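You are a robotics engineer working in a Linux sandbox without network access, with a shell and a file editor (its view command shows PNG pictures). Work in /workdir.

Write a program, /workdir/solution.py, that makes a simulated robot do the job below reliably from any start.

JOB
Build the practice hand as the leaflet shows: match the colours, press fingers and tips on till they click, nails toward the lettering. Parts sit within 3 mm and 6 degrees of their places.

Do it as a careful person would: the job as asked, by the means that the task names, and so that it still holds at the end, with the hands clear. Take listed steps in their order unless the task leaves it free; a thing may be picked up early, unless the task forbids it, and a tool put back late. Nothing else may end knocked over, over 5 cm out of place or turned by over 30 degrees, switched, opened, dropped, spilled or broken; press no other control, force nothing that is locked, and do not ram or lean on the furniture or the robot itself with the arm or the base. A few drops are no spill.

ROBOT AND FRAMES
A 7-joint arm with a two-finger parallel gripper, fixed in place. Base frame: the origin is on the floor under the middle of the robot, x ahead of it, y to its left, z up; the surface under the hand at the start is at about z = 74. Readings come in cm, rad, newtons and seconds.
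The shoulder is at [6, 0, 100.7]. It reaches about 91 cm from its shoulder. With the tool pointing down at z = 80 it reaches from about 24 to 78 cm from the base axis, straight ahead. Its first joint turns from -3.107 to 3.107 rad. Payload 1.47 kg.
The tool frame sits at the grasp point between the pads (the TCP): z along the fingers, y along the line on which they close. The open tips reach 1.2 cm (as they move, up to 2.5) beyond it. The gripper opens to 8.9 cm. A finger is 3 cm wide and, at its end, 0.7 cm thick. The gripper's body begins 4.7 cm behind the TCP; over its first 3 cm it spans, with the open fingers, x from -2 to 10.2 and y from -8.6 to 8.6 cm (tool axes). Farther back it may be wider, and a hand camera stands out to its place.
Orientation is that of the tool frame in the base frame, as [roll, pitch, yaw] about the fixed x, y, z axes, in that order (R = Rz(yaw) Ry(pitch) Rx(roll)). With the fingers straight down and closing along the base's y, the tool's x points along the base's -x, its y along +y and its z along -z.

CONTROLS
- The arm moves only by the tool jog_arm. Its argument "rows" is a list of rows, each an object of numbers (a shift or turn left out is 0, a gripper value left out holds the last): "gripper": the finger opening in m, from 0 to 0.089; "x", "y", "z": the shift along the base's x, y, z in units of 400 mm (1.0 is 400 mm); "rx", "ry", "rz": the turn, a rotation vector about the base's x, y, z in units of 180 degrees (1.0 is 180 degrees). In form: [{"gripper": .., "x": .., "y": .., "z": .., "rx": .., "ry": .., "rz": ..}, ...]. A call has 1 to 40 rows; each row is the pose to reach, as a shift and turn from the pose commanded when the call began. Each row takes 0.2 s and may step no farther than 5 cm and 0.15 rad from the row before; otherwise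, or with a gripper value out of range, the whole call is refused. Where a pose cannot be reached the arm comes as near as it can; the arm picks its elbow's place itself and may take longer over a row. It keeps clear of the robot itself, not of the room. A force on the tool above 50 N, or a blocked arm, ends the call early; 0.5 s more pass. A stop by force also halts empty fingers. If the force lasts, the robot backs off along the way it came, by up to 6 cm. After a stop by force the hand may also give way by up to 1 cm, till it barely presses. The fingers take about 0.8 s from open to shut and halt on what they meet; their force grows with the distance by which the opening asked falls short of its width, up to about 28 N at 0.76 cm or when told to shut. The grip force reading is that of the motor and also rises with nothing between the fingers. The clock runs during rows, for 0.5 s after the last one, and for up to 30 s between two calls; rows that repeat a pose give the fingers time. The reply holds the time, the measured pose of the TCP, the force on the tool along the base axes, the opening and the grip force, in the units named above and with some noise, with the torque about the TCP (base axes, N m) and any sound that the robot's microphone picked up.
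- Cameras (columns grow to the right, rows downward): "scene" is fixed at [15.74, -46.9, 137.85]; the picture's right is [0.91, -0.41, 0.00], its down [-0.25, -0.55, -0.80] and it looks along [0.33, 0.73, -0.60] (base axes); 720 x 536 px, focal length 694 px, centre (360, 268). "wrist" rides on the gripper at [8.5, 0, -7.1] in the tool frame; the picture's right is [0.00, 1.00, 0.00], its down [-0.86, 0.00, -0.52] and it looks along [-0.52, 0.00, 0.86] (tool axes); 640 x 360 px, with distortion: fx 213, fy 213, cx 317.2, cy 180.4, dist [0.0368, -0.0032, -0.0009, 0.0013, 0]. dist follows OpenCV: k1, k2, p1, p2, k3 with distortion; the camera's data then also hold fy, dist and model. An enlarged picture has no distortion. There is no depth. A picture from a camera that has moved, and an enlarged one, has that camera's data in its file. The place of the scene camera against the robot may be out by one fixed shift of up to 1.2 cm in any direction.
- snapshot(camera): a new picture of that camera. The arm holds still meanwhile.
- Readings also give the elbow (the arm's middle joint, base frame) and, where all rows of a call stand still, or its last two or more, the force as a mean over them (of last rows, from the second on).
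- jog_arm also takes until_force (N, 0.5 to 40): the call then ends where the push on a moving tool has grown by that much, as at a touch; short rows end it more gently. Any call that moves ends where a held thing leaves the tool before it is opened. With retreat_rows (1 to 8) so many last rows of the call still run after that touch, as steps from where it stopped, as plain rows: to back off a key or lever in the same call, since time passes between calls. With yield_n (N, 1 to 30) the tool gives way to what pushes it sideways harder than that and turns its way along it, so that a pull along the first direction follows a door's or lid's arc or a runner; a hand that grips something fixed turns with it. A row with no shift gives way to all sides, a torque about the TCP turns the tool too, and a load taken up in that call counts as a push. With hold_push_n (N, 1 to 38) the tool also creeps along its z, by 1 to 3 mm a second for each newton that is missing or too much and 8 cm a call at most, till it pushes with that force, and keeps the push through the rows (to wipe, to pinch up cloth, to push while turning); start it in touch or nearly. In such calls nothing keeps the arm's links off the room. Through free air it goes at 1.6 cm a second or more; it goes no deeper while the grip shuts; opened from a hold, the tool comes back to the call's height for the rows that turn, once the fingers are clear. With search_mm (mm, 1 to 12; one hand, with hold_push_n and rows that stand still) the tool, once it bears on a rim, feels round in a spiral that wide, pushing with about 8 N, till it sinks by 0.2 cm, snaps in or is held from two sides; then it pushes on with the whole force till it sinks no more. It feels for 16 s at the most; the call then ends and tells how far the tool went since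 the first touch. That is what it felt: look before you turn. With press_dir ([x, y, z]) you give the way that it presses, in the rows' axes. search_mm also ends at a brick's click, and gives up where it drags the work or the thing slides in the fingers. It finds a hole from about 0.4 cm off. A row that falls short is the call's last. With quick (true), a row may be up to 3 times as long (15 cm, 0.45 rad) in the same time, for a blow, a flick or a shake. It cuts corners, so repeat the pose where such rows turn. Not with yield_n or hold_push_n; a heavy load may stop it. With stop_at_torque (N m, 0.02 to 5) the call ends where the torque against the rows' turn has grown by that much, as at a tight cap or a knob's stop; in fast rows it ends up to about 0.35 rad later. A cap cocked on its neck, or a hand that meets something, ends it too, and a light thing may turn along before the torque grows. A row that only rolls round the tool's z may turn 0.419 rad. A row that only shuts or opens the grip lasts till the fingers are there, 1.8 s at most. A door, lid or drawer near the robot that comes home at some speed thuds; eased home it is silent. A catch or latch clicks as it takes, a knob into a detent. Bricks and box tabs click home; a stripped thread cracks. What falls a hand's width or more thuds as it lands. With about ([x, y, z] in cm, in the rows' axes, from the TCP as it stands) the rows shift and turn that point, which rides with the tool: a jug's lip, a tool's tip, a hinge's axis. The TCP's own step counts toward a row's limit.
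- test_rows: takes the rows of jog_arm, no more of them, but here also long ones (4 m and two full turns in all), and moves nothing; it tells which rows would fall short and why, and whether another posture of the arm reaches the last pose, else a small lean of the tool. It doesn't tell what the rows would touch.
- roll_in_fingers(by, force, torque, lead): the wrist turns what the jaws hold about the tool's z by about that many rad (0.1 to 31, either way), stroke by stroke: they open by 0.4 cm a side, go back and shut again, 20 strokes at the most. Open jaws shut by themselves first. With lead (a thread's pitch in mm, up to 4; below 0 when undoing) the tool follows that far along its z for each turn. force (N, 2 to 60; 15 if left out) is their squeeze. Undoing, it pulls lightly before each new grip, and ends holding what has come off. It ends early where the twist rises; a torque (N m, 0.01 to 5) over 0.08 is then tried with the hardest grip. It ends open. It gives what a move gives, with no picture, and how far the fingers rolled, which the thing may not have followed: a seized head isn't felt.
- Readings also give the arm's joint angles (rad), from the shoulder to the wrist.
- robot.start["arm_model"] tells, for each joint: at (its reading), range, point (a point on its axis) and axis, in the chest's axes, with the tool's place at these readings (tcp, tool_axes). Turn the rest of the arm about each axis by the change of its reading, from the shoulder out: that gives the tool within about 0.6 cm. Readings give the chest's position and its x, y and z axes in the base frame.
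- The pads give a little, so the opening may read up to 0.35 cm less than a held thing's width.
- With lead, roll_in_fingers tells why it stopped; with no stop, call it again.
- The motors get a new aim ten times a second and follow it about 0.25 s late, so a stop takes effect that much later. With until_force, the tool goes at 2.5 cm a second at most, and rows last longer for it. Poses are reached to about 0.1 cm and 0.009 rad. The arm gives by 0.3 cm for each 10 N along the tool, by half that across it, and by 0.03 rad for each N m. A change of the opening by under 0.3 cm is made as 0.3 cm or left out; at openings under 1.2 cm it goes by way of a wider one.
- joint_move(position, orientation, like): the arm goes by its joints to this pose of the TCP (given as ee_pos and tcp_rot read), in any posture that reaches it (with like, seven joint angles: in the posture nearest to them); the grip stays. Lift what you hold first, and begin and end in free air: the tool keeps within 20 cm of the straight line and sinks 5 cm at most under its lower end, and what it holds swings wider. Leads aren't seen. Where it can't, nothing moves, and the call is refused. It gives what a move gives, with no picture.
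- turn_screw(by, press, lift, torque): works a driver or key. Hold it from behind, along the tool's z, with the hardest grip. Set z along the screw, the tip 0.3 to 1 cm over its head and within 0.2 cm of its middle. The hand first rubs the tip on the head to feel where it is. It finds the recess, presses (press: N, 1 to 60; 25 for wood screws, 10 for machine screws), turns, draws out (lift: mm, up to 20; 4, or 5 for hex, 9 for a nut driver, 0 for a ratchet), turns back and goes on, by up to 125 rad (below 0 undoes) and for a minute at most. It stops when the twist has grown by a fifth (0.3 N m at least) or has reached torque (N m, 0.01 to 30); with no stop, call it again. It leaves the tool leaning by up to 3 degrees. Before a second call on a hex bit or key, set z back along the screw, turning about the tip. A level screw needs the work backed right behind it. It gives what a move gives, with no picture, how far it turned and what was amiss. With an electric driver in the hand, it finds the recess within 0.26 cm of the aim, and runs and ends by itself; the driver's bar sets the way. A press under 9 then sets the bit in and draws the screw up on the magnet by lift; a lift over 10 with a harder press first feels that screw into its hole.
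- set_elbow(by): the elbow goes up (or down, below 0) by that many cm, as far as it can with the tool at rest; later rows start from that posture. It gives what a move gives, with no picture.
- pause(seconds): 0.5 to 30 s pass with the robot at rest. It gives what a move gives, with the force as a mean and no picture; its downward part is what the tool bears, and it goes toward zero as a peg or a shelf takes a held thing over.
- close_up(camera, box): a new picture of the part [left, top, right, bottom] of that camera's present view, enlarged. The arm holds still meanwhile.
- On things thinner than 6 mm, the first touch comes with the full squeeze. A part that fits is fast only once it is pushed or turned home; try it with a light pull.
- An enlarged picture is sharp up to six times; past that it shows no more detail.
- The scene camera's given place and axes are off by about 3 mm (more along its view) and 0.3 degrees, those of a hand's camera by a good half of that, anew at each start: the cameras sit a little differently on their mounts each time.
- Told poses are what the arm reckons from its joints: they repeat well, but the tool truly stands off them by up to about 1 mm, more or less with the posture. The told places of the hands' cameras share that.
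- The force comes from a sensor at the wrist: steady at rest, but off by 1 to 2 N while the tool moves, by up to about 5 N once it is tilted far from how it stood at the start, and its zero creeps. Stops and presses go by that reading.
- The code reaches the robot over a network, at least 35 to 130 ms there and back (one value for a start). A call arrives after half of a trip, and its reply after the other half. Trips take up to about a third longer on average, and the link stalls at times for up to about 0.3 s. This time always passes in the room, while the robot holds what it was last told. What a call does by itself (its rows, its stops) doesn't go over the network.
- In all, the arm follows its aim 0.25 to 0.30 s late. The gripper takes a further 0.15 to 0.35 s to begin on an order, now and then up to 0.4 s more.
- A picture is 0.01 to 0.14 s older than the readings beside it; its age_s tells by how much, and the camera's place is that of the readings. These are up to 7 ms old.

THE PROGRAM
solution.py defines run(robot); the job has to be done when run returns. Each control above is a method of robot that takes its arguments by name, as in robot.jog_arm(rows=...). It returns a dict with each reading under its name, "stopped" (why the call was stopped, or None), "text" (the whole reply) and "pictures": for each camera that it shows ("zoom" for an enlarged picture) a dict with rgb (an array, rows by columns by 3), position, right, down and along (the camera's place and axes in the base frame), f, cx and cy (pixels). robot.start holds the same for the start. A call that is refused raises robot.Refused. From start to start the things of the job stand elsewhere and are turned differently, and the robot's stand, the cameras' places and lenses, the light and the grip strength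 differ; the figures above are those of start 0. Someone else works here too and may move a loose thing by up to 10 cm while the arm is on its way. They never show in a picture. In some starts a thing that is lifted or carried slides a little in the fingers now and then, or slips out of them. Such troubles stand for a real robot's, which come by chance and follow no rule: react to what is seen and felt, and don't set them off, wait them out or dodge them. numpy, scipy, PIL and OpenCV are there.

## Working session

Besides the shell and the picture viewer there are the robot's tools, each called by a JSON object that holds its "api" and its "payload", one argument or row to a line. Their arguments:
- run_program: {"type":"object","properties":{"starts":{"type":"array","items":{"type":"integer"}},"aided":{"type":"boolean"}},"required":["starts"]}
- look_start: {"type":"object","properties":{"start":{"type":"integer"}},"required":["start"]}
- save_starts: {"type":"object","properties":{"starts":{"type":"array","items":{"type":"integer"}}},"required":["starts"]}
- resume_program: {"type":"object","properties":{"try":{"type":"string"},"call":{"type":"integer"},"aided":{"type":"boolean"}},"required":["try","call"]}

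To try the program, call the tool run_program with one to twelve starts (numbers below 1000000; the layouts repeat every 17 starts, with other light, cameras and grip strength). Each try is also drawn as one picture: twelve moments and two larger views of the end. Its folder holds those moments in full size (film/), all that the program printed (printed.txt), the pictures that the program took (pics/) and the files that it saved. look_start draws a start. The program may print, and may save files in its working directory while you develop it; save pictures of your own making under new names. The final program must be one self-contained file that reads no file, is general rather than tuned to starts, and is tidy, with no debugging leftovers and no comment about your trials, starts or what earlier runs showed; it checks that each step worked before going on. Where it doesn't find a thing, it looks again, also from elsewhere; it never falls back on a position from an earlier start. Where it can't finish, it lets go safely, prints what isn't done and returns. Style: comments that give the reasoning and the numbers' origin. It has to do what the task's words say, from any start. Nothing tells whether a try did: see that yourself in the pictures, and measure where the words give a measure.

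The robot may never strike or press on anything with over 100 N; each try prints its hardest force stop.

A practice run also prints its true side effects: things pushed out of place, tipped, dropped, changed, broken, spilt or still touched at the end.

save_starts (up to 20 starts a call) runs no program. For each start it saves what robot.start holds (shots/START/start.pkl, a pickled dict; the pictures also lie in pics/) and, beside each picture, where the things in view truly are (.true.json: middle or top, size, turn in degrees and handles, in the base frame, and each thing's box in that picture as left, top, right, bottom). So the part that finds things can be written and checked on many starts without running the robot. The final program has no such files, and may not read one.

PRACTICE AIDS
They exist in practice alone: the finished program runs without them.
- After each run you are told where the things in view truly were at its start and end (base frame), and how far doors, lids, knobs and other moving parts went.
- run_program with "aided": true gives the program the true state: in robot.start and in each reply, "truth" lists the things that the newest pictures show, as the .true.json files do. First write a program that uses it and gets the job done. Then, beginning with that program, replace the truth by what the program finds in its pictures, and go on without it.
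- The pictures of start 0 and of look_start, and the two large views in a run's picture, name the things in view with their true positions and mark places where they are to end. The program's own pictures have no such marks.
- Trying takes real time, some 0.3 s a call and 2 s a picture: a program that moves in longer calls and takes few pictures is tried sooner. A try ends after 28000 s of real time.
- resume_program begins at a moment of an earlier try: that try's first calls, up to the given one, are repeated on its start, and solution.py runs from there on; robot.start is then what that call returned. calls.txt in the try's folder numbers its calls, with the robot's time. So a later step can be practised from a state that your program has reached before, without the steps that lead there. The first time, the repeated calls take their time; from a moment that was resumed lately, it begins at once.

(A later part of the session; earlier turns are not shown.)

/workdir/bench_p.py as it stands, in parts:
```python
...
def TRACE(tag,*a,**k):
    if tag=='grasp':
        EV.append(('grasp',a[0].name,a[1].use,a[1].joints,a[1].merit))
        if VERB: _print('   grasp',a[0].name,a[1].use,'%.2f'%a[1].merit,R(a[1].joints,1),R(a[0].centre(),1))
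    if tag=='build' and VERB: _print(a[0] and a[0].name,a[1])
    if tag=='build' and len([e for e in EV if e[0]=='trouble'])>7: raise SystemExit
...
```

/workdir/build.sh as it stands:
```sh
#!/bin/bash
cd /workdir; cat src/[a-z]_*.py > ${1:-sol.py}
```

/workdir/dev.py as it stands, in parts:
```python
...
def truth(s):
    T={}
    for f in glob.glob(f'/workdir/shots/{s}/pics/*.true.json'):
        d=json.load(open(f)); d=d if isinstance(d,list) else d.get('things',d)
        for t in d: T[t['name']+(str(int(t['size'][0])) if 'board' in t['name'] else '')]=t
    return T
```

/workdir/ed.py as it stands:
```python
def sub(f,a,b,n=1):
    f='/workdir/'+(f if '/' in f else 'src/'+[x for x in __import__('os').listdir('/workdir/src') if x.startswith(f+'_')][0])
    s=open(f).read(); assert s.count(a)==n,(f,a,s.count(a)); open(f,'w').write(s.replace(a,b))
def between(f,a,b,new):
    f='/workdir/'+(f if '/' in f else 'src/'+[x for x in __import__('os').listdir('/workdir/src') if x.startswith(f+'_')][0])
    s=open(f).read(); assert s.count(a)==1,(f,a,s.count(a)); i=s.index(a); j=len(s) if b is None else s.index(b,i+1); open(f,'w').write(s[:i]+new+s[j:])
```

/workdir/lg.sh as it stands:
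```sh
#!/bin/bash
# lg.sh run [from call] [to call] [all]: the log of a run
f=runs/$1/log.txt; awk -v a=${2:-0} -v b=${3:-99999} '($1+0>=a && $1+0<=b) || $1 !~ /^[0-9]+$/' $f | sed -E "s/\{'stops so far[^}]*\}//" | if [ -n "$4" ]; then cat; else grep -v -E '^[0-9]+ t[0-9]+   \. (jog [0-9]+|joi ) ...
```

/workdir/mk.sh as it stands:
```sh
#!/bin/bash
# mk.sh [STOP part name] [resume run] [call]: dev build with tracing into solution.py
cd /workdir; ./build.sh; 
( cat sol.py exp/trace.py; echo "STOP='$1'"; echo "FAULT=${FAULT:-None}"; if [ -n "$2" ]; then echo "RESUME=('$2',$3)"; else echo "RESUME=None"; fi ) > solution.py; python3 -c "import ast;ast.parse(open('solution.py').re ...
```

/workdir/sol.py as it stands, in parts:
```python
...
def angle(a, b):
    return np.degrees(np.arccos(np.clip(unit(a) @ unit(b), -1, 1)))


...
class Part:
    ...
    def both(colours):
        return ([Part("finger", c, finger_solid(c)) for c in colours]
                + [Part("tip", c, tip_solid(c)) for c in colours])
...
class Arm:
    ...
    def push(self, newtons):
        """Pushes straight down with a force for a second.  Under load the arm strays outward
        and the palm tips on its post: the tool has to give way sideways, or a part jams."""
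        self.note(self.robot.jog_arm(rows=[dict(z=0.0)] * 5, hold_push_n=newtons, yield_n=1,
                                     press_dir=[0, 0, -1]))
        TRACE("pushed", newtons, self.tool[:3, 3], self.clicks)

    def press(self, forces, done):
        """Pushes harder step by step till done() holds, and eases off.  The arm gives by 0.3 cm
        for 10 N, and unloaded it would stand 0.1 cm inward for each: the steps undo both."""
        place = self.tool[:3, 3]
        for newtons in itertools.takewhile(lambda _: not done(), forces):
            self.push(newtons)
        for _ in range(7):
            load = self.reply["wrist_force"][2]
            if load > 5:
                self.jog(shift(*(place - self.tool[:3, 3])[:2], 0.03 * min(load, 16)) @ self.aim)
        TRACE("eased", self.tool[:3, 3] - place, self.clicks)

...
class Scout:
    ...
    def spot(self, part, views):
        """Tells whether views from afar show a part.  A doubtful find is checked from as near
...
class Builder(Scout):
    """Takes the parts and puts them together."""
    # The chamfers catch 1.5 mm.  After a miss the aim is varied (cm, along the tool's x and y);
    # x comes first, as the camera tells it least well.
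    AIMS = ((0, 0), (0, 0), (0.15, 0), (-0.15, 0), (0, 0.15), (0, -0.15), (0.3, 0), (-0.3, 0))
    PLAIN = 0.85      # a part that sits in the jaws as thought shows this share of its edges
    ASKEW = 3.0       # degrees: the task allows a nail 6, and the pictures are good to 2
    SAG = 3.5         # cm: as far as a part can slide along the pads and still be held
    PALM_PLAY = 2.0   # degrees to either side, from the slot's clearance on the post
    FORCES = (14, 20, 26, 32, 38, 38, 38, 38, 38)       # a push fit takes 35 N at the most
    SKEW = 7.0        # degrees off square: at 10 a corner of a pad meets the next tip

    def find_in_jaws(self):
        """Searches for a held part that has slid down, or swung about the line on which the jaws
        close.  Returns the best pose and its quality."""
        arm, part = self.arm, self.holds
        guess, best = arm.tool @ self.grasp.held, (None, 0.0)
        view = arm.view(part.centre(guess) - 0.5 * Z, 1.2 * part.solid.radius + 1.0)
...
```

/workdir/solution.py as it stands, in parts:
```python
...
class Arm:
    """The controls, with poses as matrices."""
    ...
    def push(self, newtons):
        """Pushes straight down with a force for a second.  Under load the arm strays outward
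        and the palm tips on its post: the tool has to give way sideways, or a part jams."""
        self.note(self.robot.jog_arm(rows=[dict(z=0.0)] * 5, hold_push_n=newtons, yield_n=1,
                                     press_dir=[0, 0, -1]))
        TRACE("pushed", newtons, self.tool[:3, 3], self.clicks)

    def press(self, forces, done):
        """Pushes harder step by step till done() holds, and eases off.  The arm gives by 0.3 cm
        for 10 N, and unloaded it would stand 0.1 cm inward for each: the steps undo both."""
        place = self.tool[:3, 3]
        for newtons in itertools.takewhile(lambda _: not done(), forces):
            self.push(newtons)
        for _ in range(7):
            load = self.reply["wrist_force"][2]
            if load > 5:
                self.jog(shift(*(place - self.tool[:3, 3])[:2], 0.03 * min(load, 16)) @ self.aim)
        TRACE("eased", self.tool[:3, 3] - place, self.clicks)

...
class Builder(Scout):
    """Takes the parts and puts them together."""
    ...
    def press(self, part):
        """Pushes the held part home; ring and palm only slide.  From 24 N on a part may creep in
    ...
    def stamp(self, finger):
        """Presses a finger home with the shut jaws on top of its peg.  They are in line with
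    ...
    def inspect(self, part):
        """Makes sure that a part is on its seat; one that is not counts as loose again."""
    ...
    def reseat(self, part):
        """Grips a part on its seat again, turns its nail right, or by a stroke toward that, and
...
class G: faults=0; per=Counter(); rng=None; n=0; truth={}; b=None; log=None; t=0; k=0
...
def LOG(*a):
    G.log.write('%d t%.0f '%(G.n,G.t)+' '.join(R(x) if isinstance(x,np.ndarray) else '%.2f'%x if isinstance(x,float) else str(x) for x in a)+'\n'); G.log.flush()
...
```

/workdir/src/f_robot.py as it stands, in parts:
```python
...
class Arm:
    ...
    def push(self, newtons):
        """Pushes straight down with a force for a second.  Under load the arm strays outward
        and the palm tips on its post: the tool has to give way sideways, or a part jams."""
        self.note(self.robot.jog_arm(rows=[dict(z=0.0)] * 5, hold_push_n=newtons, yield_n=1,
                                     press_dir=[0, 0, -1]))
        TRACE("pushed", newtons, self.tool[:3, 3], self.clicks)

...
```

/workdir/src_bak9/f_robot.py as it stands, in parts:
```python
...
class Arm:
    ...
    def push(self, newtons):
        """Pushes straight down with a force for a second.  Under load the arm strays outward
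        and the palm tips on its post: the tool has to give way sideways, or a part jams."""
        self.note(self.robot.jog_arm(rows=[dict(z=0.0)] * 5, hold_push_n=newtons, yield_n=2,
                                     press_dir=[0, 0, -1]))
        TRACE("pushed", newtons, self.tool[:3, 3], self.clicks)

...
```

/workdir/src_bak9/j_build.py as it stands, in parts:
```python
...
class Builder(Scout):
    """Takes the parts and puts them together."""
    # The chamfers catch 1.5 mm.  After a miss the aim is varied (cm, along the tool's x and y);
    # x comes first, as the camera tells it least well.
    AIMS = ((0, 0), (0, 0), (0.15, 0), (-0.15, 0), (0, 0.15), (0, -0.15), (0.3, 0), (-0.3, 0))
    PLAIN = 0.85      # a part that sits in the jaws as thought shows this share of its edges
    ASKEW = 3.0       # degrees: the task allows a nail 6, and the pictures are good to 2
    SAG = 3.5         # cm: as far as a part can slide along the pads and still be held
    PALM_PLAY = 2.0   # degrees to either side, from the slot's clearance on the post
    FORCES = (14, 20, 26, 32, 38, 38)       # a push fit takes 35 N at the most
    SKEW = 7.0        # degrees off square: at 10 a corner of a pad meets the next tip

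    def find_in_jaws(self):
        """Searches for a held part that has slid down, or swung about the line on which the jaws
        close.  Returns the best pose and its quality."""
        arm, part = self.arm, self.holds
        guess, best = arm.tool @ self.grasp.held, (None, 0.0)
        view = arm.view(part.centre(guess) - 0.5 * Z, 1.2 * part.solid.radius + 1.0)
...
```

```bash
cd /workdir && cp src_bak9/f_robot.py src/f_robot.py && cat > /tmp/e1.py <<'EOF'
from ed import *
sub('f', 'hold_push_n=newtons, yield_n=2,', 'hold_push_n=newtons, yield_n=1,')
sub('j', 'FORCES = (14, 20, 26, 32, 38, 38)  ', 'FORCES = (14, 20, 26, 32, 38, 38, 38, 38, 38)  ')
EOF
./x /tmp/e1.py && ./mk.sh "orange tip" 053_start344 699; grep -n "def base_solid" -A22 src/b_shapes.py; grep -n "def palm_solid" -A18 src/b_shapes.py; sed -n 1,40p src/b_shapes.py | grep -n "=" 
```

```text
142:def base_solid():
143-    a, b, height = BASE_SIZE
144-    x, y, top = POST
145-    c, drop = POST_CHAMFER
146-    disc = np.vstack([oval(0, a - 0.3, b - 0.3, count=64), oval(height, a, b, count=64),
147-                      oval(BASE_CROWN, 0.4 * a, 0.4 * b)])
148-    post = np.vstack([block((-x, x), (-y, y), (BASE_CROWN, top - drop)),
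149-                      block((c - x, x - c), (c - y, y - c), (top,))])
150-    return Solid([("black", disc), (None, post)],
151-                 rectangle(x - c, y - c, top, Z) + rectangle(x, y, top - drop, Z))
152-
153-
154-def board_solid(half_sizes):
155-    a, b = half_sizes
156-    return Solid([("board", block((-a, a), (-b, b), (0, BOARD_THICK)))])
157-
158-
159-def pins_solid(places, radius, height):
160-    return Solid([(None, peg(None, x, BOARD_THICK, radius, height)[1] + [0, y, 0]) for x, y in places])
161-
162-
163-def leaflet_solid():
164-    """A tent card with its origin in the middle of its front edge."""
128:def palm_solid():
129-    return Solid(loft("skin", [oval(z, a, b, power=PALM_POWER, count=32)
130-                               for z, a, b in PALM_PROFILE])
131-                 + loft("skin", [oval(z, a, b, x) for z, x, a, b in STUMP_PROFILE])
132-                 + [peg(colour, x, z) for colour, (x, z) in PALM_PEGS.items()])
133-
134-
135-def ring_solid():
136-    a, b, height = RING_SIZE
137-    rings = [oval(z, a - inset, b - inset, power=RING_POWER, count=40) for z, inset in RING_PROFILE]
138-    # The lower half of the polished rim mirrors what the ring lies on.
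139-    return Solid([("gold", np.vstack(rings))], rectangle(*SLOT, height, Z), lowest=height / 2)
140-
141-
142-def base_solid():
143-    a, b, height = BASE_SIZE
144-    x, y, top = POST
145-    c, drop = POST_CHAMFER
146-    disc = np.vstack([oval(0, a - 0.3, b - 0.3, count=64), oval(height, a, b, count=64),
10:    def __init__(self, pieces, creases=(), lowest=-np.inf):
11:        self.lowest = lowest
12:        self.colours = [colour for colour, _ in pieces]
13:        self.corners = [np.asarray(corners, float) for _, corners in pieces]
14:        self.creases = list(creases)
15:        self.planes = [np.unique(ConvexHull(c).equations.round(4), axis=0).astype(np.float32)
17:        self.balls = [(c.mean(0), np.linalg.norm(c - c.mean(0), axis=1).max())
19:        self.points = np.vstack(self.corners)
20:        self.middle = (self.points.min(0) + self.points.max(0)) / 2
21:        self.radius = np.linalg.norm(self.points - self.middle, axis=1).max()
23:    def contains(self, pose, points, margin=0.0):
24:        local, within = carry(inverse(pose), points), np.zeros(len(points), bool)
26:            near = np.linalg.norm(local - centre, axis=1) < radius + margin
27:            within[near] |= np.all(local[near] @ planes[:, :3].T + planes[:, 3] < margin, axis=1)
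32:        eye, rays = carry(inverse(pose), eye), rays @ pose[:3, :3]
33:        depth, met = np.full(len(rays), np.inf), np.full(len(rays), -1)
35:            along = rays @ (centre - eye)
36:            near = np.flatnonzero(np.sum((centre - eye) ** 2) - along ** 2 < radius ** 2)
39:            slope = rays[near].astype(np.float32) @ planes[:, :3].T
40:            slope[np.abs(slope) < 1e-7] = 1e-7
```

{"api": "resume_program", "payload": {
  "try": "053_start344",
  "call": 699,
  "aided": true
}}

```text
start 344: the program ran to its end; ended at 847 s after 24 calls; force stops 0; side effects: none; picture: runs/057_start344/film.png
truly, at the start (base frame, cm): hand base middle [19.5, 57.7, 76.7], turned -62.0 degrees; wrist ring middle [-0.1, 59.4, 75.3], turned 166.0 degrees; plastic palm middle [4.8, 81.5, 79.8], turned -68.0 degrees; plastic thumb middle [46.1, 28.4, 75.0], turned 59.0 degrees; red nailed fingertip middle [47.1, 34.6, 75.0], turned 109.0 degrees; orange pegged finger middle [42.7, 33.9, 75.7], turned 139.0 degrees; orange nailed fingertip middle [41.8, 25.6, 74.8], turned -42.0 degrees; green pegged finger middle [15.6, 30.6, 74.9], turned -158.0 degrees; green nailed fingertip middle [31.2, 32.1, 75.6], turned 75.0 degrees; blue pegged finger middle [35.9, 38.1, 75.7], turned 59.0 degrees; blue nailed fingertip middle [20.4, 31.7, 74.9], turned 160.0 degrees; purple pegged finger middle [40.7, 36.0, 75.6], turned 57.0 degrees; purple nailed fingertip middle [47.2, 32.5, 74.8], turned 158.0 degrees; parts board middle [35.7, 39.1, 74.8], turned -42.0 degrees; practice hand leaflet middle [41.0, 72.3, 87.3], turned -53.0 degrees
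truly, at the end (base frame, cm): hand base middle [19.5, 57.7, 76.7], turned -62.0 degrees; wrist ring middle [19.5, 57.7, 76.5], turned -63.0 degrees; plastic palm middle [18.8, 58.9, 82.2], turned -62.0 degrees; plastic thumb middle [16.5, 63.2, 84.5], turned 30.0 degrees; red nailed fingertip middle [16.5, 63.2, 86.8], turned -61.0 degrees; orange pegged finger middle [17.9, 60.6, 88.9], turned 67.0 degrees; orange nailed fingertip middle [41.8, 25.6, 74.8], turned -42.0 degrees; green pegged finger middle [18.9, 58.7, 89.5], turned 176.0 degrees; green nailed fingertip middle [31.2, 32.1, 75.7], turned 77.0 degrees; blue pegged finger middle [20.0, 56.8, 89.1], turned 69.0 degrees; blue nailed fingertip middle [20.4, 31.7, 74.9], turned 160.0 degrees; purple pegged finger middle [21.0, 54.8, 88.2], turned -61.0 degrees; purple nailed fingertip middle [52.7, 25.8, 74.8], turned 143.0 degrees; practice hand leaflet middle [41.0, 72.3, 87.3], turned -53.0 degrees; parts board middle [35.7, 39.1, 74.8], turned -42.0 degrees; parts board middle [4.2, 70.5, 75.2], turned -45.0 degrees
```

```bash
cd /workdir && cat > pr.sh <<'EOF'
#!/bin/bash
# pr.sh [run]: the presses of a run (default: the newest)
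r=${1:-$(ls -t runs | head -1)}; ./lg.sh $r ${2:-0} ${3:-9999} all | grep -E "hold_push|stopped in row|snap|pop|eased|rocked|====|seated|PRINT|jog [0-9]+  .* F .* [0-9]{2}\.[0-9]\] " | sed -E "s/\{'hold_push_n': ([0-9]+), 'yield_n': ([0-9]+)\}/H\1/; s/ o [0-9.]+ [0-9.]+//" | cut -c1-140
EOF
chmod +x pr.sh; ./pr.sh
```

```text
699 t0 ==== build purple finger 1 cpu 0
702 t825 seated purple finger [0.01 -0.01 -0.01] [0.1 0.1 0.0] T(0) d[0.10 -0.06 -0.16] tilt 0/0 yaw -62/-61
706 t832   . jog 12 {'until_force': 4.0} [21.38 54.24 92.62] F [0.5 0.1 0.2]  stopped in row 12: FORCE 
707 t833   . jog 5 H14 [21.42 54.46 92.52] F [0.1 -1.3 13.6] [-0.04 0.13 0.00]  
708 t835   . jog 5 H20 [21.48 54.34 92.50] F [0.3 -2.1 19.3] [0.00 0.11 0.01]  
709 t836   . jog 5 H26 [21.53 54.32 92.46] F [0.4 -2.8 25.7] [0.02 0.09 0.01]  
710 t838   . jog 5 H32 [21.69 54.10 92.42] F [1.3 -3.4 31.7] [0.07 0.19 -0.02]  
711 t840   . jog 5 H38 [21.80 53.81 92.31] F [1.1 -4.5 37.6] [0.09 0.20 0.02]  {'heard': 'snap'}
712 t840   . jog 1  [21.53 54.09 92.40] F [2.7 -3.2 31.0]   
713 t841   . jog 1  [21.37 54.17 92.45] F [3.8 -2.0 25.1]   
714 t842   . jog 1  [21.28 54.12 92.46] F [3.3 -1.8 20.3]   
715 t843   . jog 1  [21.30 54.16 92.47] F [2.5 -1.5 14.0]   
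718 t845 eased [-0.04 -0.05 -0.12] 1
722 t847 seated purple finger [-0.08 -0.03 -0.01] [0.1 0.0 0.0] T(0) d[0.03 0.00 -0.06] tilt 0/0 yaw -62/-61
722 t847 ==== build orange tip 1 cpu 1
```

```bash
cd /workdir && ./mk.sh "" 053_start344 744 && cat >> solution.py <<'EOF'
def _adv(s, part):
    s.arm.press = lambda forces, done: Arm.press(s.arm, (14,20,26,32)+(38,)*8, lambda: False)
    for n in ('purple finger','orange finger'):
        f=next(p for p in s.world.parts if p.name==n); LOG('==== exp',n); s.stamp(f); s.inspect(f)
    raise SystemExit
Builder.advance=_adv
EOF
grep -n "BASE_SIZE\|^POST\|RING_SIZE\|^SLOT\|PALM_PEGS\|FINGER_LENGTH\|PEG_HEIGHT" src/b_shapes.py | head -12
```

```text
70:    radius, height = radius or PEG_RADIUS, height or PEG_HEIGHT
79:PEG_RADIUS, PEG_HEIGHT, PEG_CHAMFER = 0.4, 1.1, (0.11, 0.16)
80:FINGER_LENGTH = dict(red=2.2, orange=4.2, green=5.4, blue=4.7, purple=2.83)
88:PALM_PEGS = dict(red=(-6.2, 5.6), orange=(-3.3, 9.0), green=(-1.1, 9.0),
95:RING_SIZE, RING_POWER = (2.9, 2.2, 1.4), 2.6
97:SLOT = (1.15, 0.55)
98:BASE_SIZE, BASE_CROWN = (7.75, 6.2, 1.5), 1.8      # its top is domed
99:POST, POST_CHAMFER = (1.1, 0.5, 5.4), (0.15, 0.22)
108:    length, (foot, top) = FINGER_LENGTH[colour], FINGER_RADII[colour]
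132:                 + [peg(colour, x, z) for colour, (x, z) in PALM_PEGS.items()])
136:    a, b, height = RING_SIZE
143:    a, b, height = BASE_SIZE
```

{"api": "resume_program", "payload": {
  "try": "053_start344",
  "call": 744,
  "aided": true
}}

```text
start 344: the program ran to its end; ended at 940 s after 55 calls; force stops 0; side effects: none; picture: runs/058_start344/film.png
truly, at the start (base frame, cm): hand base middle [19.5, 57.7, 76.7], turned -62.0 degrees; wrist ring middle [-0.1, 59.4, 75.3], turned 166.0 degrees; plastic palm middle [4.8, 81.5, 79.8], turned -68.0 degrees; plastic thumb middle [46.1, 28.4, 75.0], turned 59.0 degrees; red nailed fingertip middle [47.1, 34.6, 75.0], turned 109.0 degrees; orange pegged finger middle [42.7, 33.9, 75.7], turned 139.0 degrees; orange nailed fingertip middle [41.8, 25.6, 74.8], turned -42.0 degrees; green pegged finger middle [15.6, 30.6, 74.9], turned -158.0 degrees; green nailed fingertip middle [31.2, 32.1, 75.6], turned 75.0 degrees; blue pegged finger middle [35.9, 38.1, 75.7], turned 59.0 degrees; blue nailed fingertip middle [20.4, 31.7, 74.9], turned 160.0 degrees; purple pegged finger middle [40.7, 36.0, 75.6], turned 57.0 degrees; purple nailed fingertip middle [47.2, 32.5, 74.8], turned 158.0 degrees; parts board middle [35.7, 39.1, 74.8], turned -42.0 degrees; practice hand leaflet middle [41.0, 72.3, 87.3], turned -53.0 degrees
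truly, at the end (base frame, cm): hand base middle [19.5, 57.7, 76.7], turned -62.0 degrees; wrist ring middle [19.4, 57.7, 76.5], turned -62.0 degrees; plastic palm middle [18.8, 59.0, 82.2], turned -62.0 degrees; plastic thumb middle [16.6, 63.2, 84.5], turned 29.0 degrees; red nailed fingertip middle [16.6, 63.2, 86.8], turned -62.0 degrees; orange pegged finger middle [17.9, 60.7, 88.9], turned 65.0 degrees; orange nailed fingertip middle [41.8, 25.6, 74.8], turned -42.0 degrees; green pegged finger middle [19.0, 58.7, 89.5], turned 175.0 degrees; green nailed fingertip middle [31.2, 32.1, 75.7], turned 77.0 degrees; blue pegged finger middle [20.0, 56.8, 89.1], turned 68.0 degrees; blue nailed fingertip middle [20.4, 31.7, 74.9], turned 160.0 degrees; purple pegged finger middle [21.0, 54.8, 88.2], turned -61.0 degrees; purple nailed fingertip middle [52.7, 25.8, 74.8], turned 143.0 degrees; parts board middle [4.2, 70.5, 75.2], turned -45.0 degrees; practice hand leaflet middle [41.0, 72.3, 87.3], turned -53.0 degrees; parts board middle [35.7, 39.1, 74.8], turned -42.0 degrees
```

```bash
cd /workdir && ./pr.sh
```

```text
744 t0 ==== build orange tip 1 cpu 0
744 t0 ==== exp purple finger
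748 t879   . jog 12 {'until_force': 4.0} [21.39 54.31 92.51] F [0.4 -0.3 0.4]  stopped in row 12: FORCE 
749 t880   . jog 5 H14 [21.49 54.33 92.46] F [0.0 -2.9 13.4] [-0.01 0.09 0.02]  
750 t882   . jog 5 H20 [21.51 54.19 92.42] F [0.5 -2.5 19.7] [0.01 0.11 0.03]  
751 t884   . jog 5 H26 [21.55 54.10 92.43] F [0.6 -3.4 25.9] [0.01 0.09 0.03]  
752 t885   . jog 5 H32 [21.70 53.84 92.37] F [1.0 -4.2 32.0] [0.04 0.10 0.04]  
753 t887   . jog 5 H38 [21.82 53.55 92.29] F [0.6 -2.8 36.8] [0.08 0.15 -0.01]  
754 t888   . jog 5 H38 [21.88 53.43 92.24] F [0.4 -0.9 36.8] [0.17 0.17 -0.01]  
755 t890   . jog 5 H38 [21.90 53.34 92.23] F [0.4 -1.4 37.5] [0.17 0.18 -0.01]  
756 t892   . jog 5 H38 [21.95 53.29 92.21] F [0.5 -1.2 37.4] [0.23 0.16 0.01]  
757 t893   . jog 5 H38 [21.99 53.25 92.18] F [0.4 -1.9 38.9] [0.18 0.17 0.03]  
758 t895   . jog 5 H38 [22.01 53.19 92.18] F [0.6 -1.2 38.3] [0.27 0.16 0.01]  
759 t896   . jog 5 H38 [22.02 53.14 92.16] F [1.1 -0.9 37.2] [0.28 0.15 -0.01]  
760 t898   . jog 5 H38 [22.06 53.09 92.14] F [1.2 -1.9 37.2] [0.24 0.14 -0.02]  
761 t899   . jog 1  [21.59 53.95 92.31] F [2.7 -6.9 35.6]   
762 t900   . jog 1  [21.54 54.03 92.34] F [5.0 -10.0 31.2]   
763 t901   . jog 1  [21.48 54.06 92.35] F [6.9 -10.6 25.0]   
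764 t902   . jog 1  [21.41 54.19 92.42] F [7.0 -11.1 20.5]   
765 t902   . jog 1  [21.19 54.32 92.56] F [5.9 -7.5 15.3]   
767 t904 eased [-0.25 0.04 0.12] 0
771 t906 seated purple finger [0.00 -0.04 -0.01] [0.1 0.0 -0.1] T(0) d[0.06 0.03 -0.06] tilt 0/0 yaw -62/-61
771 t906 ==== exp orange finger
775 t913   . jog 12 {'until_force': 4.0} [17.54 61.12 93.89] F [0.1 -0.2 0.4]  stopped in row 12: FORCE 
776 t914   . jog 5 H14 [17.51 61.32 93.83] F [-1.1 1.0 13.7] [-0.05 -0.05 0.00]  
777 t916   . jog 5 H20 [17.35 61.65 93.78] F [-1.0 2.1 19.6] [-0.08 -0.09 0.01]  
778 t917   . jog 5 H26 [17.30 61.83 93.74] F [-1.4 1.4 25.6] [-0.12 -0.12 0.04]  
779 t919   . jog 5 H32 [17.23 62.03 93.71] F [-1.5 0.3 31.6] [-0.18 -0.13 0.03]  
780 t921   . jog 5 H38 [17.12 62.11 93.69] F [-1.3 1.3 37.4] [-0.22 -0.20 0.02]  
781 t922   . jog 5 H38 [17.07 62.16 93.67] F [-1.2 0.6 38.4] [-0.21 -0.18 0.02]  
782 t924   . jog 5 H38 [17.00 62.19 93.61] F [-0.2 1.3 37.7] [-0.24 -0.21 0.02]  
783 t926   . jog 5 H38 [16.95 62.25 93.60] F [-0.8 0.4 37.9] [-0.24 -0.17 -0.01]  
784 t927   . jog 5 H38 [16.89 62.30 93.58] F [-0.9 0.6 39.0] [-0.26 -0.21 0.00]  
785 t929   . jog 5 H38 [16.83 62.35 93.53] F [-0.8 0.3 38.1] [-0.25 -0.20 -0.01]  
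786 t930   . jog 5 H38 [16.78 62.39 93.51] F [-0.8 0.7 38.6] [-0.23 -0.23 0.00]  
787 t932   . jog 5 H38 [16.71 62.40 93.50] F [-0.3 1.0 37.5] [-0.24 -0.24 0.01]  
788 t933   . jog 1  [17.16 61.28 93.68] F [-4.0 6.8 32.7]   
789 t934   . jog 1  [17.22 61.17 93.73] F [-6.4 9.9 27.3]   
790 t934   . jog 1  [17.46 61.06 93.81] F [-8.1 9.5 22.8]   
791 t935   . jog 1  [17.64 60.92 93.92] F [-6.9 8.0 19.1]   
792 t936   . jog 1  [17.78 60.89 93.99] F [-4.4 5.4 14.3]   
793 t937   . jog 1  [17.75 60.92 93.99] F [-2.1 3.1 10.0]   
794 t938 eased [0.11 -0.10 0.08] 0
798 t940 seated orange finger [0.00 0.06 -0.00] [0.4 -0.1 0.1] T(0) d[0.12 -0.11 -0.10] tilt 1/0 yaw -62/65
```

```bash
cd /workdir && cat > /tmp/e1.py <<'EOF'
from ed import *
sub('f', '''        place = self.tool[:3, 3]
        for newtons in itertools.takewhile(lambda _: not done(), forces):
            self.push(newtons)
''', '''        for newtons in itertools.takewhile(lambda _: not done(), forces):
            self.push(newtons)
        place = self.tool[:3, 3]
''')
EOF
./x /tmp/e1.py && ./mk.sh "" 053_start344 744 && cat >> solution.py <<'EOF'
def _adv(s, part):
    s.arm.press = lambda forces, done: Arm.press(s.arm, (14,20,26,32)+(38,)*5, lambda: False)
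    for n in ('purple finger','orange finger'):
        f=next(p for p in s.world.parts if p.name==n); LOG('==== exp',n); s.stamp(f); s.inspect(f)
        for k in ('plastic palm','wrist ring','green pegged finger','hand base'): LOG('seated',k,G.truth[k]['centre'],G.truth[k]['tilt'],G.truth[k]['yaw'],G.n-G.truth[k]['n'])
    f=next(p for p in s.world.parts if p.name=='red tip'); LOG('==== exp red tip'); s.reseat(f); s.inspect(f)
    for k in ('plastic palm','wrist ring','green pegged finger','hand base'): LOG('seated',k,G.truth[k]['centre'],G.truth[k]['tilt'],G.truth[k]['yaw'],G.n-G.truth[k]['n'])
    raise SystemExit
Builder.advance=_adv
EOF
```

```text
(no output)
```

{"api": "resume_program", "payload": {
  "try": "053_start344",
  "call": 744,
  "aided": true
}}

```text
start 344: the program ran to its end; ended at 968 s after 78 calls; force stops 0; side effects: none; picture: runs/059_start344/film.png
truly, at the start (base frame, cm): hand base middle [19.5, 57.7, 76.7], turned -62.0 degrees; wrist ring middle [-0.1, 59.4, 75.3], turned 166.0 degrees; plastic palm middle [4.8, 81.5, 79.8], turned -68.0 degrees; plastic thumb middle [46.1, 28.4, 75.0], turned 59.0 degrees; red nailed fingertip middle [47.1, 34.6, 75.0], turned 109.0 degrees; orange pegged finger middle [42.7, 33.9, 75.7], turned 139.0 degrees; orange nailed fingertip middle [41.8, 25.6, 74.8], turned -42.0 degrees; green pegged finger middle [15.6, 30.6, 74.9], turned -158.0 degrees; green nailed fingertip middle [31.2, 32.1, 75.6], turned 75.0 degrees; blue pegged finger middle [35.9, 38.1, 75.7], turned 59.0 degrees; blue nailed fingertip middle [20.4, 31.7, 74.9], turned 160.0 degrees; purple pegged finger middle [40.7, 36.0, 75.6], turned 57.0 degrees; purple nailed fingertip middle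 [47.2, 32.5, 74.8], turned 158.0 degrees; parts board middle [35.7, 39.1, 74.8], turned -42.0 degrees; practice hand leaflet middle [41.0, 72.3, 87.3], turned -53.0 degrees
truly, at the end (base frame, cm): hand base middle [19.5, 57.7, 76.7], turned -62.0 degrees; wrist ring middle [19.5, 57.7, 76.5], turned -62.0 degrees; plastic palm middle [18.8, 58.9, 82.2], turned -61.0 degrees; plastic thumb middle [16.5, 63.1, 84.5], turned 31.0 degrees; red nailed fingertip middle [16.5, 63.1, 86.8], turned -60.0 degrees; orange pegged finger middle [17.9, 60.6, 88.9], turned 68.0 degrees; orange nailed fingertip middle [41.8, 25.6, 74.8], turned -42.0 degrees; green pegged finger middle [19.0, 58.6, 89.5], turned 177.0 degrees; green nailed fingertip middle [31.2, 32.1, 75.7], turned 77.0 degrees; blue pegged finger middle [20.0, 56.7, 89.1], turned 70.0 degrees; blue nailed fingertip middle [20.4, 31.7, 74.9], turned 160.0 degrees; purple pegged finger middle [21.1, 54.8, 88.2], turned -59.0 degrees; purple nailed fingertip middle [52.7, 25.8, 74.8], turned 143.0 degrees; parts board middle [4.2, 70.5, 75.2], turned -45.0 degrees; practice hand leaflet middle [41.0, 72.3, 87.3], turned -53.0 degrees; parts board middle [35.7, 39.1, 74.8], turned -42.0 degrees
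```

```bash
cd /workdir && ./pr.sh
```

```text
744 t0 ==== build orange tip 1 cpu 0
744 t0 ==== exp purple finger
748 t879   . jog 12 {'until_force': 4.0} [21.42 54.34 92.51] F [0.2 0.0 0.4]  stopped in row 12: FORCE 
749 t880   . jog 5 H14 [21.49 54.32 92.50] F [0.0 -2.8 13.4] [-0.02 0.10 0.03]  
750 t882   . jog 5 H20 [21.49 54.19 92.45] F [0.6 -2.5 19.6] [0.00 0.12 0.03]  
751 t884   . jog 5 H26 [21.59 54.09 92.43] F [0.9 -3.2 25.9] [-0.01 0.12 0.02]  
752 t885   . jog 5 H32 [21.70 53.85 92.37] F [1.2 -4.0 30.5] [0.04 0.13 0.03]  
753 t887   . jog 5 H38 [21.86 53.60 92.29] F [0.5 -3.9 37.4] [0.06 0.18 0.02]  
754 t888   . jog 5 H38 [21.89 53.44 92.26] F [1.0 -2.1 38.2] [0.15 0.19 -0.01]  
755 t890   . jog 5 H38 [21.93 53.36 92.25] F [0.7 -2.1 37.6] [0.20 0.16 0.01]  
756 t892   . jog 5 H38 [21.94 53.28 92.23] F [0.5 -1.7 38.3] [0.22 0.19 0.02]  
757 t893   . jog 5 H38 [21.96 53.22 92.20] F [0.8 -0.6 37.5] [0.23 0.19 -0.02]  
758 t894   . jog 1  [21.92 53.20 92.21] F [1.1 1.7 30.4]   
759 t895   . jog 1  [21.85 53.16 92.22] F [0.6 3.8 24.1]   
760 t896   . jog 1  [21.81 53.07 92.22] F [-0.2 4.5 19.1]   
761 t897   . jog 1  [21.83 53.06 92.24] F [-1.0 4.7 13.0]   
764 t899 eased [0.07 -0.09 0.11] 0
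768 t901 seated purple finger [0.04 -0.01 -0.01] [0.1 -0.0 -0.1] T(0) d[0.01 -0.08 -0.06] tilt 0/0 yaw -62/-59
768 t901 seated plastic palm [18.9, 58.9, 82.2] 0 -62.00 0
768 t901 seated wrist ring [19.5, 57.7, 76.5] 0 -62.00 0
768 t901 seated green pegged finger [19.0, 58.6, 89.5] 0 176.00 0
768 t901 seated hand base [19.5, 57.7, 76.7] 0 -62.00 0
768 t901 ==== exp orange finger
772 t909   . jog 12 {'until_force': 4.0} [17.62 61.13 93.89] F [0.2 0.2 0.8]  stopped in row 12: FORCE 
773 t911   . jog 5 H14 [17.56 61.38 93.85] F [-0.6 1.2 13.7] [-0.05 0.01 0.00]  
774 t912   . jog 5 H20 [17.51 61.59 93.80] F [-0.8 1.7 18.9] [-0.11 -0.05 0.00]  
775 t914   . jog 5 H26 [17.40 61.88 93.74] F [-0.8 1.7 25.2] [-0.15 -0.03 -0.02]  
776 t915   . jog 5 H32 [17.35 62.06 93.72] F [-0.8 1.7 31.5] [-0.14 -0.05 -0.02]  
777 t917   . jog 5 H38 [17.35 62.17 93.70] F [-0.9 0.1 37.7] [-0.25 -0.08 0.02]  
778 t919   . jog 5 H38 [17.30 62.18 93.69] F [-0.4 1.4 38.4] [-0.18 -0.06 0.01]  
779 t920   . jog 5 H38 [17.28 62.24 93.67] F [-0.8 0.9 37.6] [-0.27 -0.08 -0.02]  
780 t922   . jog 5 H38 [17.27 62.26 93.66] F [-0.8 2.4 37.2] [-0.17 -0.07 0.01]  
781 t923   . jog 5 H38 [17.21 62.33 93.63] F [-0.9 0.9 37.8] [-0.26 -0.08 -0.02]  
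782 t924   . jog 1  [17.17 62.28 93.65] F [-0.9 2.2 32.2]   
783 t925   . jog 1  [17.20 62.20 93.64] F [-1.1 2.6 26.2]   
784 t926   . jog 1  [17.24 62.19 93.65] F [-0.8 1.2 22.2]   
785 t927   . jog 1  [17.29 62.16 93.69] F [-0.1 0.7 16.6]   
786 t928   . jog 1  [17.26 62.16 93.70] F [0.7 0.1 10.7]   
788 t929 eased [0.07 -0.07 0.06] 0
794 t934 seated orange finger [0.09 0.04 -0.00] [-0.0 -0.1 0.1] T(0) d[0.05 -0.09 -0.11] tilt 0/0 yaw -62/67
794 t934 seated plastic palm [18.9, 58.9, 82.2] 0 -62.00 0
794 t934 seated wrist ring [19.5, 57.7, 76.5] 0 -62.00 0
794 t934 seated green pegged finger [19.0, 58.7, 89.5] 0 176.00 0
794 t934 seated hand base [19.5, 57.7, 76.7] 0 -62.00 0
794 t934 ==== exp red tip
801 t945   . jog 5 H14 [16.28 63.75 87.47] F [-0.7 1.6 12.4] [-0.10 -0.01 -0.02]  
802 t947   . jog 5 H20 [16.30 63.90 87.33] F [-1.0 1.1 18.4] [-0.05 0.03 -0.01]  
803 t948   . jog 5 H26 [16.27 64.03 87.10] F [-1.1 0.4 23.9] [-0.07 0.00 0.00]  
804 t950   . jog 5 H32 [16.16 64.16 86.77] F [-1.7 -1.6 31.2] [-0.09 0.01 -0.01]  
805 t952   . jog 5 H38 [16.09 64.23 86.16] F [-1.3 -0.7 35.7] [-0.11 -0.02 -0.02]  
806 t953   . jog 5 H38 [16.04 64.33 86.03] F [-0.8 0.2 36.7] [-0.09 0.03 0.00]  
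807 t955   . jog 5 H38 [16.03 64.30 85.97] F [-0.4 0.7 37.2] [-0.08 0.01 0.02]  
808 t956   . jog 5 H38 [15.99 64.28 85.89] F [-0.6 0.4 37.4] [-0.13 0.03 0.00]  
809 t958   . jog 5 H38 [15.99 64.32 85.85] F [-0.4 0.6 37.9] [-0.07 -0.06 0.01]  
810 t959   . jog 1  [16.03 64.25 85.88] F [0.2 2.7 32.4]   
811 t960   . jog 1  [16.04 64.22 85.92] F [1.6 4.6 25.5]   
812 t961   . jog 1  [16.06 64.19 85.93] F [1.4 2.5 21.4]   
813 t961   . jog 1  [16.07 64.17 85.96] F [2.9 3.2 15.3]   
814 t962   . jog 1  [16.08 64.14 86.01] F [3.1 3.0 10.9]   
816 t964 eased [0.06 -0.13 0.17] 1
821 t968 seated red tip [0.00 0.00 0.00] [-0.0 -0.0 -0.0] T(0) d[0.15 -0.02 -0.05] tilt 0/0 yaw -62/-60
821 t968 seated plastic palm [18.8, 58.9, 82.2] 0 -61.00 0
821 t968 seated wrist ring [19.5, 57.7, 76.5] 0 -62.00 0
821 t968 seated green pegged finger [19.0, 58.6, 89.5] 0 177.00 0
821 t968 seated hand base [19.5, 57.7, 76.7] 0 -62.00 0
```

```bash
cd /workdir && cat > /tmp/e1.py <<'EOF'
from ed import *
sub('f', '''        """Pushes straight down with a force for a second.  Under load the arm strays outward
        and the palm tips on its post: the tool has to give way sideways, or a part jams."""
''', '''        """Pushes straight down with a force for a second, giving way sideways.  A load on an outer
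        finger tips the palm on its post by up to 1 cm; held back from that, the finger binds."""
''')
sub('f', '''        """Pushes harder step by step till done() holds, and eases off.  The arm gives by 0.3 cm
        for 10 N, and unloaded it would stand 0.1 cm inward for each: the steps undo both."""
''', '''        """Pushes harder step by step till done() holds, and eases off on the spot.  The arm gives by
        0.3 cm for 10 N, and unloaded it would stand 0.1 cm inward for each: the steps undo both."""
''')
sub('f', '''TRACE("eased", self.tool[:3, 3] - place, self.clicks)''', '''TRACE("eased", self.tool[:3, 3] - place, self.clicks, float(angle(self.tool[:3, 2], -Z)))''')
sub('j', '''FORCES = (14, 20, 26, 32, 38, 38, 38, 38, 38)       # a push fit takes 35 N at the most''',
 '''FORCES = (14, 20, 26, 32) + 4 * (38,)       # a push fit takes up to 35 N, the palm's tipping some seconds''')
EOF
./x /tmp/e1.py && ./mk.sh "green finger" 053_start339 366
```

```text
(no output)
```

{"api": "resume_program", "payload": {
  "try": "053_start339",
  "call": 366,
  "aided": true
}}

```text
start 339: the program ran to its end; ended at 434 s after 42 calls; force stops 0; side effects: none; picture: runs/060_start339/film.png
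truly, at the start (base frame, cm): hand base middle [18.1, 61.5, 76.7], turned 89.0 degrees; wrist ring middle [1.2, 70.1, 75.5], turned 160.0 degrees; plastic palm middle [-3.7, 78.1, 79.8], turned 66.0 degrees; plastic thumb middle [32.1, 40.1, 75.8], turned -136.0 degrees; red nailed fingertip middle [24.6, 40.1, 76.6], turned -45.0 degrees; orange pegged finger middle [39.3, 39.4, 75.7], turned -140.0 degrees; orange nailed fingertip middle [45.3, 38.7, 74.8], turned 139.0 degrees; green pegged finger middle [22.7, 28.6, 74.9], turned 29.0 degrees; green nailed fingertip middle [28.8, 35.9, 76.6], turned -45.0 degrees; blue pegged finger middle [40.0, 30.4, 74.9], turned -9.0 degrees; blue nailed fingertip middle [30.2, 53.8, 75.6], turned -57.0 degrees; purple pegged finger middle [35.5, 50.4, 75.6], turned 53.0 degrees; purple nailed fingertip middle [28.5, 45.1, 75.5], turned -89.0 degrees; parts board middle [31.8, 43.1, 74.8], turned -45.0 degrees; practice hand leaflet middle [33.7, 80.7, 87.3], turned -45.0 degrees
truly, at the end (base frame, cm): hand base middle [18.1, 61.5, 76.7], turned 89.0 degrees; wrist ring middle [18.1, 61.5, 76.5], turned 89.0 degrees; plastic palm middle [18.1, 60.2, 82.2], turned 89.0 degrees; plastic thumb middle [18.0, 55.4, 84.5], turned -34.0 degrees; red nailed fingertip middle [18.0, 55.4, 86.8], turned 87.0 degrees; orange pegged finger middle [18.1, 58.3, 88.9], turned 115.0 degrees; orange nailed fingertip middle [45.3, 38.7, 74.8], turned 139.0 degrees; green pegged finger middle [22.7, 28.6, 74.9], turned 29.0 degrees; green nailed fingertip middle [28.8, 35.9, 76.6], turned -45.0 degrees; blue pegged finger middle [40.0, 30.4, 74.9], turned -9.0 degrees; blue nailed fingertip middle [30.2, 53.7, 75.7], turned -55.0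 degrees; purple pegged finger middle [35.5, 50.4, 75.7], turned 53.0 degrees; purple nailed fingertip middle [28.5, 45.1, 75.6], turned -88.0 degrees; parts board middle [31.8, 43.1, 74.8], turned -45.0 degrees; practice hand leaflet middle [33.7, 80.7, 87.3], turned -45.0 degrees; parts board middle [0.4, 74.6, 75.2], turned -45.0 degrees
```

```bash
cd /workdir && ./pr.sh | grep -v "jog 1 "; ./mk.sh "orange tip" 053_start347 566
```

```text
366 t0 ==== build orange finger 1 cpu 0
374 t399   . jog 7 {'until_force': 5.0} [18.16 58.39 90.16] F [0.4 0.0 -0.2]  stopped in row 6: FORCE 
375 t400   . jog 5 H12 [18.15 58.37 89.46] F [0.0 -3.1 10.6] [-0.08 0.03 0.00]  
376 t402   . jog 5 H14 [18.16 58.30 89.42] F [-0.2 -1.4 13.7] [-0.06 -0.01 -0.01]  
377 t403   . jog 5 H20 [18.18 58.21 89.38] F [-0.7 -2.8 19.9] [-0.11 -0.02 -0.01]  
381 t406 eased [0.00 -0.02 0.06] 0 1.05
386 t410 seated orange finger [-0.06 0.03 0.00] [-0.3 -0.2 0.0] T(0) d[0.00 -0.07 -0.17] tilt 0/0 yaw 90/114
390 t417   . jog 9 {'until_force': 4.0} [18.14 58.25 93.99] F [0.4 0.5 0.2]  stopped in row 9: FORCE 
391 t418   . jog 5 H14 [18.09 58.40 93.88] F [-0.1 -0.2 13.3] [-0.12 0.05 -0.01]  
392 t420   . jog 5 H20 [18.11 58.44 93.87] F [0.0 -1.2 19.4] [-0.12 0.07 0.00]  
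393 t421   . jog 5 H26 [18.10 58.36 93.84] F [-0.6 -1.7 25.2] [-0.12 0.00 -0.01]  
394 t423   . jog 5 H32 [18.08 58.34 93.83] F [-0.4 -2.3 31.8] [-0.17 0.07 -0.01]  
395 t424   . jog 5 H38 [18.04 58.04 93.82] F [-1.0 -2.6 37.5] [-0.15 -0.01 -0.01]  
396 t426   . jog 5 H38 [18.06 57.69 93.74] F [-0.2 -5.0 37.9] [-0.12 -0.03 -0.03]  {'heard': 'snap'}
403 t431 eased [0.04 -0.03 0.06] 1 0.30
407 t434 seated orange finger [-0.02 0.03 0.00] [-0.2 0.0 -0.0] T(0) d[0.00 -0.01 -0.07] tilt 0/0 yaw 89/115
407 t434 ==== build green finger 1 cpu 1
```

{"api": "resume_program", "payload": {
  "try": "053_start347",
  "call": 566,
  "aided": true
}}

```text
start 347: the program ran to its end; ended at 740 s after 72 calls; force stops 0; side effects: none; picture: runs/061_start347/film.png
truly, at the start (base frame, cm): hand base middle [18.9, 54.6, 76.7], turned -130.0 degrees; wrist ring middle [2.0, 65.0, 75.5], turned 128.0 degrees; plastic palm middle [13.2, 70.3, 79.8], turned -67.0 degrees; plastic thumb middle [52.1, 33.7, 75.0], turned 59.0 degrees; red nailed fingertip middle [47.5, 30.2, 74.9], turned 93.0 degrees; orange pegged finger middle [29.8, 36.2, 75.7], turned -39.0 degrees; orange nailed fingertip middle [31.3, 28.7, 75.6], turned 80.0 degrees; green pegged finger middle [21.7, 42.7, 75.3], turned -105.0 degrees; green nailed fingertip middle [36.2, 22.4, 74.8], turned -48.0 degrees; blue pegged finger middle [40.9, 35.2, 75.7], turned -62.0 degrees; blue nailed fingertip middle [29.2, 41.9, 76.6], turned -45.0 degrees; purple pegged finger middle [36.1, 45.7, 75.6], turned 142.0 degrees; purple nailed fingertip middle [25.0, 35.5, 75.5], turned -134.0 degrees; parts board middle [5.4, 70.8, 75.2], turned -52.0 degrees; parts board middle [35.4, 39.6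, 74.8], turned -45.0 degrees
truly, at the end (base frame, cm): hand base middle [18.9, 54.6, 76.7], turned -130.0 degrees; wrist ring middle [18.9, 54.7, 76.5], turned 50.0 degrees; plastic palm middle [19.8, 55.7, 82.2], turned -130.0 degrees; plastic thumb middle [22.9, 59.4, 84.5], turned -9.0 degrees; red nailed fingertip middle [22.9, 59.5, 86.9], turned -129.0 degrees; orange pegged finger middle [21.1, 57.2, 88.9], turned 92.0 degrees; orange nailed fingertip middle [31.3, 28.7, 75.7], turned 82.0 degrees; green pegged finger middle [19.7, 55.5, 89.5], turned -135.0 degrees; green nailed fingertip middle [36.2, 22.4, 74.8], turned -48.0 degrees; blue pegged finger middle [18.3, 53.8, 89.1], turned -102.0 degrees; blue nailed fingertip middle [29.2, 41.9, 76.6], turned -45.0 degrees; purple pegged finger middle [16.8, 52.1, 88.2], turned -161.0 degrees; purple nailed fingertip middle [24.9, 35.4, 75.6], turned -133.0 degrees; parts board middle [5.4, 70.8, 75.2], turned -52.0 degrees; parts board middle [35.4, 39.6, 74.8], turned -45.0 degrees; practice hand leaflet middle [38.9, 75.4, 87.3], turned -44.0 degrees
Trying again: the purple finger has slid in the jaws
```

```bash
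cd /workdir && ./pr.sh | grep -v "jog 1 "; ./mk.sh ""
```

```text
566 t0 ==== build purple finger 1 cpu 0
571 t662 PRINT Trying again: the purple finger has slid in the jaws
577 t674   . jog 22 {'until_force': 3.0} [29.99 52.48 76.80] F [0.1 -0.8 0.7]  stopped in row 20: FORCE 
608 t710   . jog 7 {'until_force': 5.0} [16.67 51.99 89.04] F [0.0 -0.7 0.6]  stopped in row 7: FORCE 
609 t711   . jog 5 H14 [16.51 51.88 88.97] F [-0.8 -1.3 11.8] [0.05 0.00 0.02]  
610 t713   . jog 5 H20 [16.48 51.86 88.95] F [-1.3 -3.0 19.4] [0.06 0.00 0.01]  
613 t715 eased [0.05 -0.08 0.03] 0 1.04
618 t719 seated purple finger [-0.00 0.04 -0.01] [0.0 0.1 0.1] T(0) d[-0.04 -0.07 -0.15] tilt 0/0 yaw -129/-161
622 t725   . jog 12 {'until_force': 4.0} [16.37 51.59 92.66] F [0.3 -0.6 0.7]  stopped in row 12: FORCE 
623 t727   . jog 5 H14 [16.41 51.68 92.52] F [-0.3 -1.8 13.7] [0.07 -0.08 0.01]  
624 t728   . jog 5 H20 [16.36 51.71 92.51] F [-0.8 -2.8 19.4] [0.14 -0.08 -0.01]  
625 t730   . jog 5 H26 [16.27 51.65 92.49] F [-1.2 -3.0 25.1] [0.13 -0.08 0.00]  
626 t732   . jog 5 H32 [16.14 51.56 92.44] F [-2.4 -3.5 32.0] [0.18 -0.16 -0.01]  
627 t733   . jog 5 H38 [15.97 51.33 92.34] F [-2.7 -4.6 37.0] [0.15 -0.26 -0.02]  {'heard': 'snap'}
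633 t738 eased [0.01 -0.11 0.11] 1 1.46
637 t740 seated purple finger [-0.12 0.01 -0.02] [-0.1 -0.0 0.0] T(0) d[0.01 0.03 -0.06] tilt 0/0 yaw -129/-161
637 t740 ==== build orange tip 1 cpu 4
```

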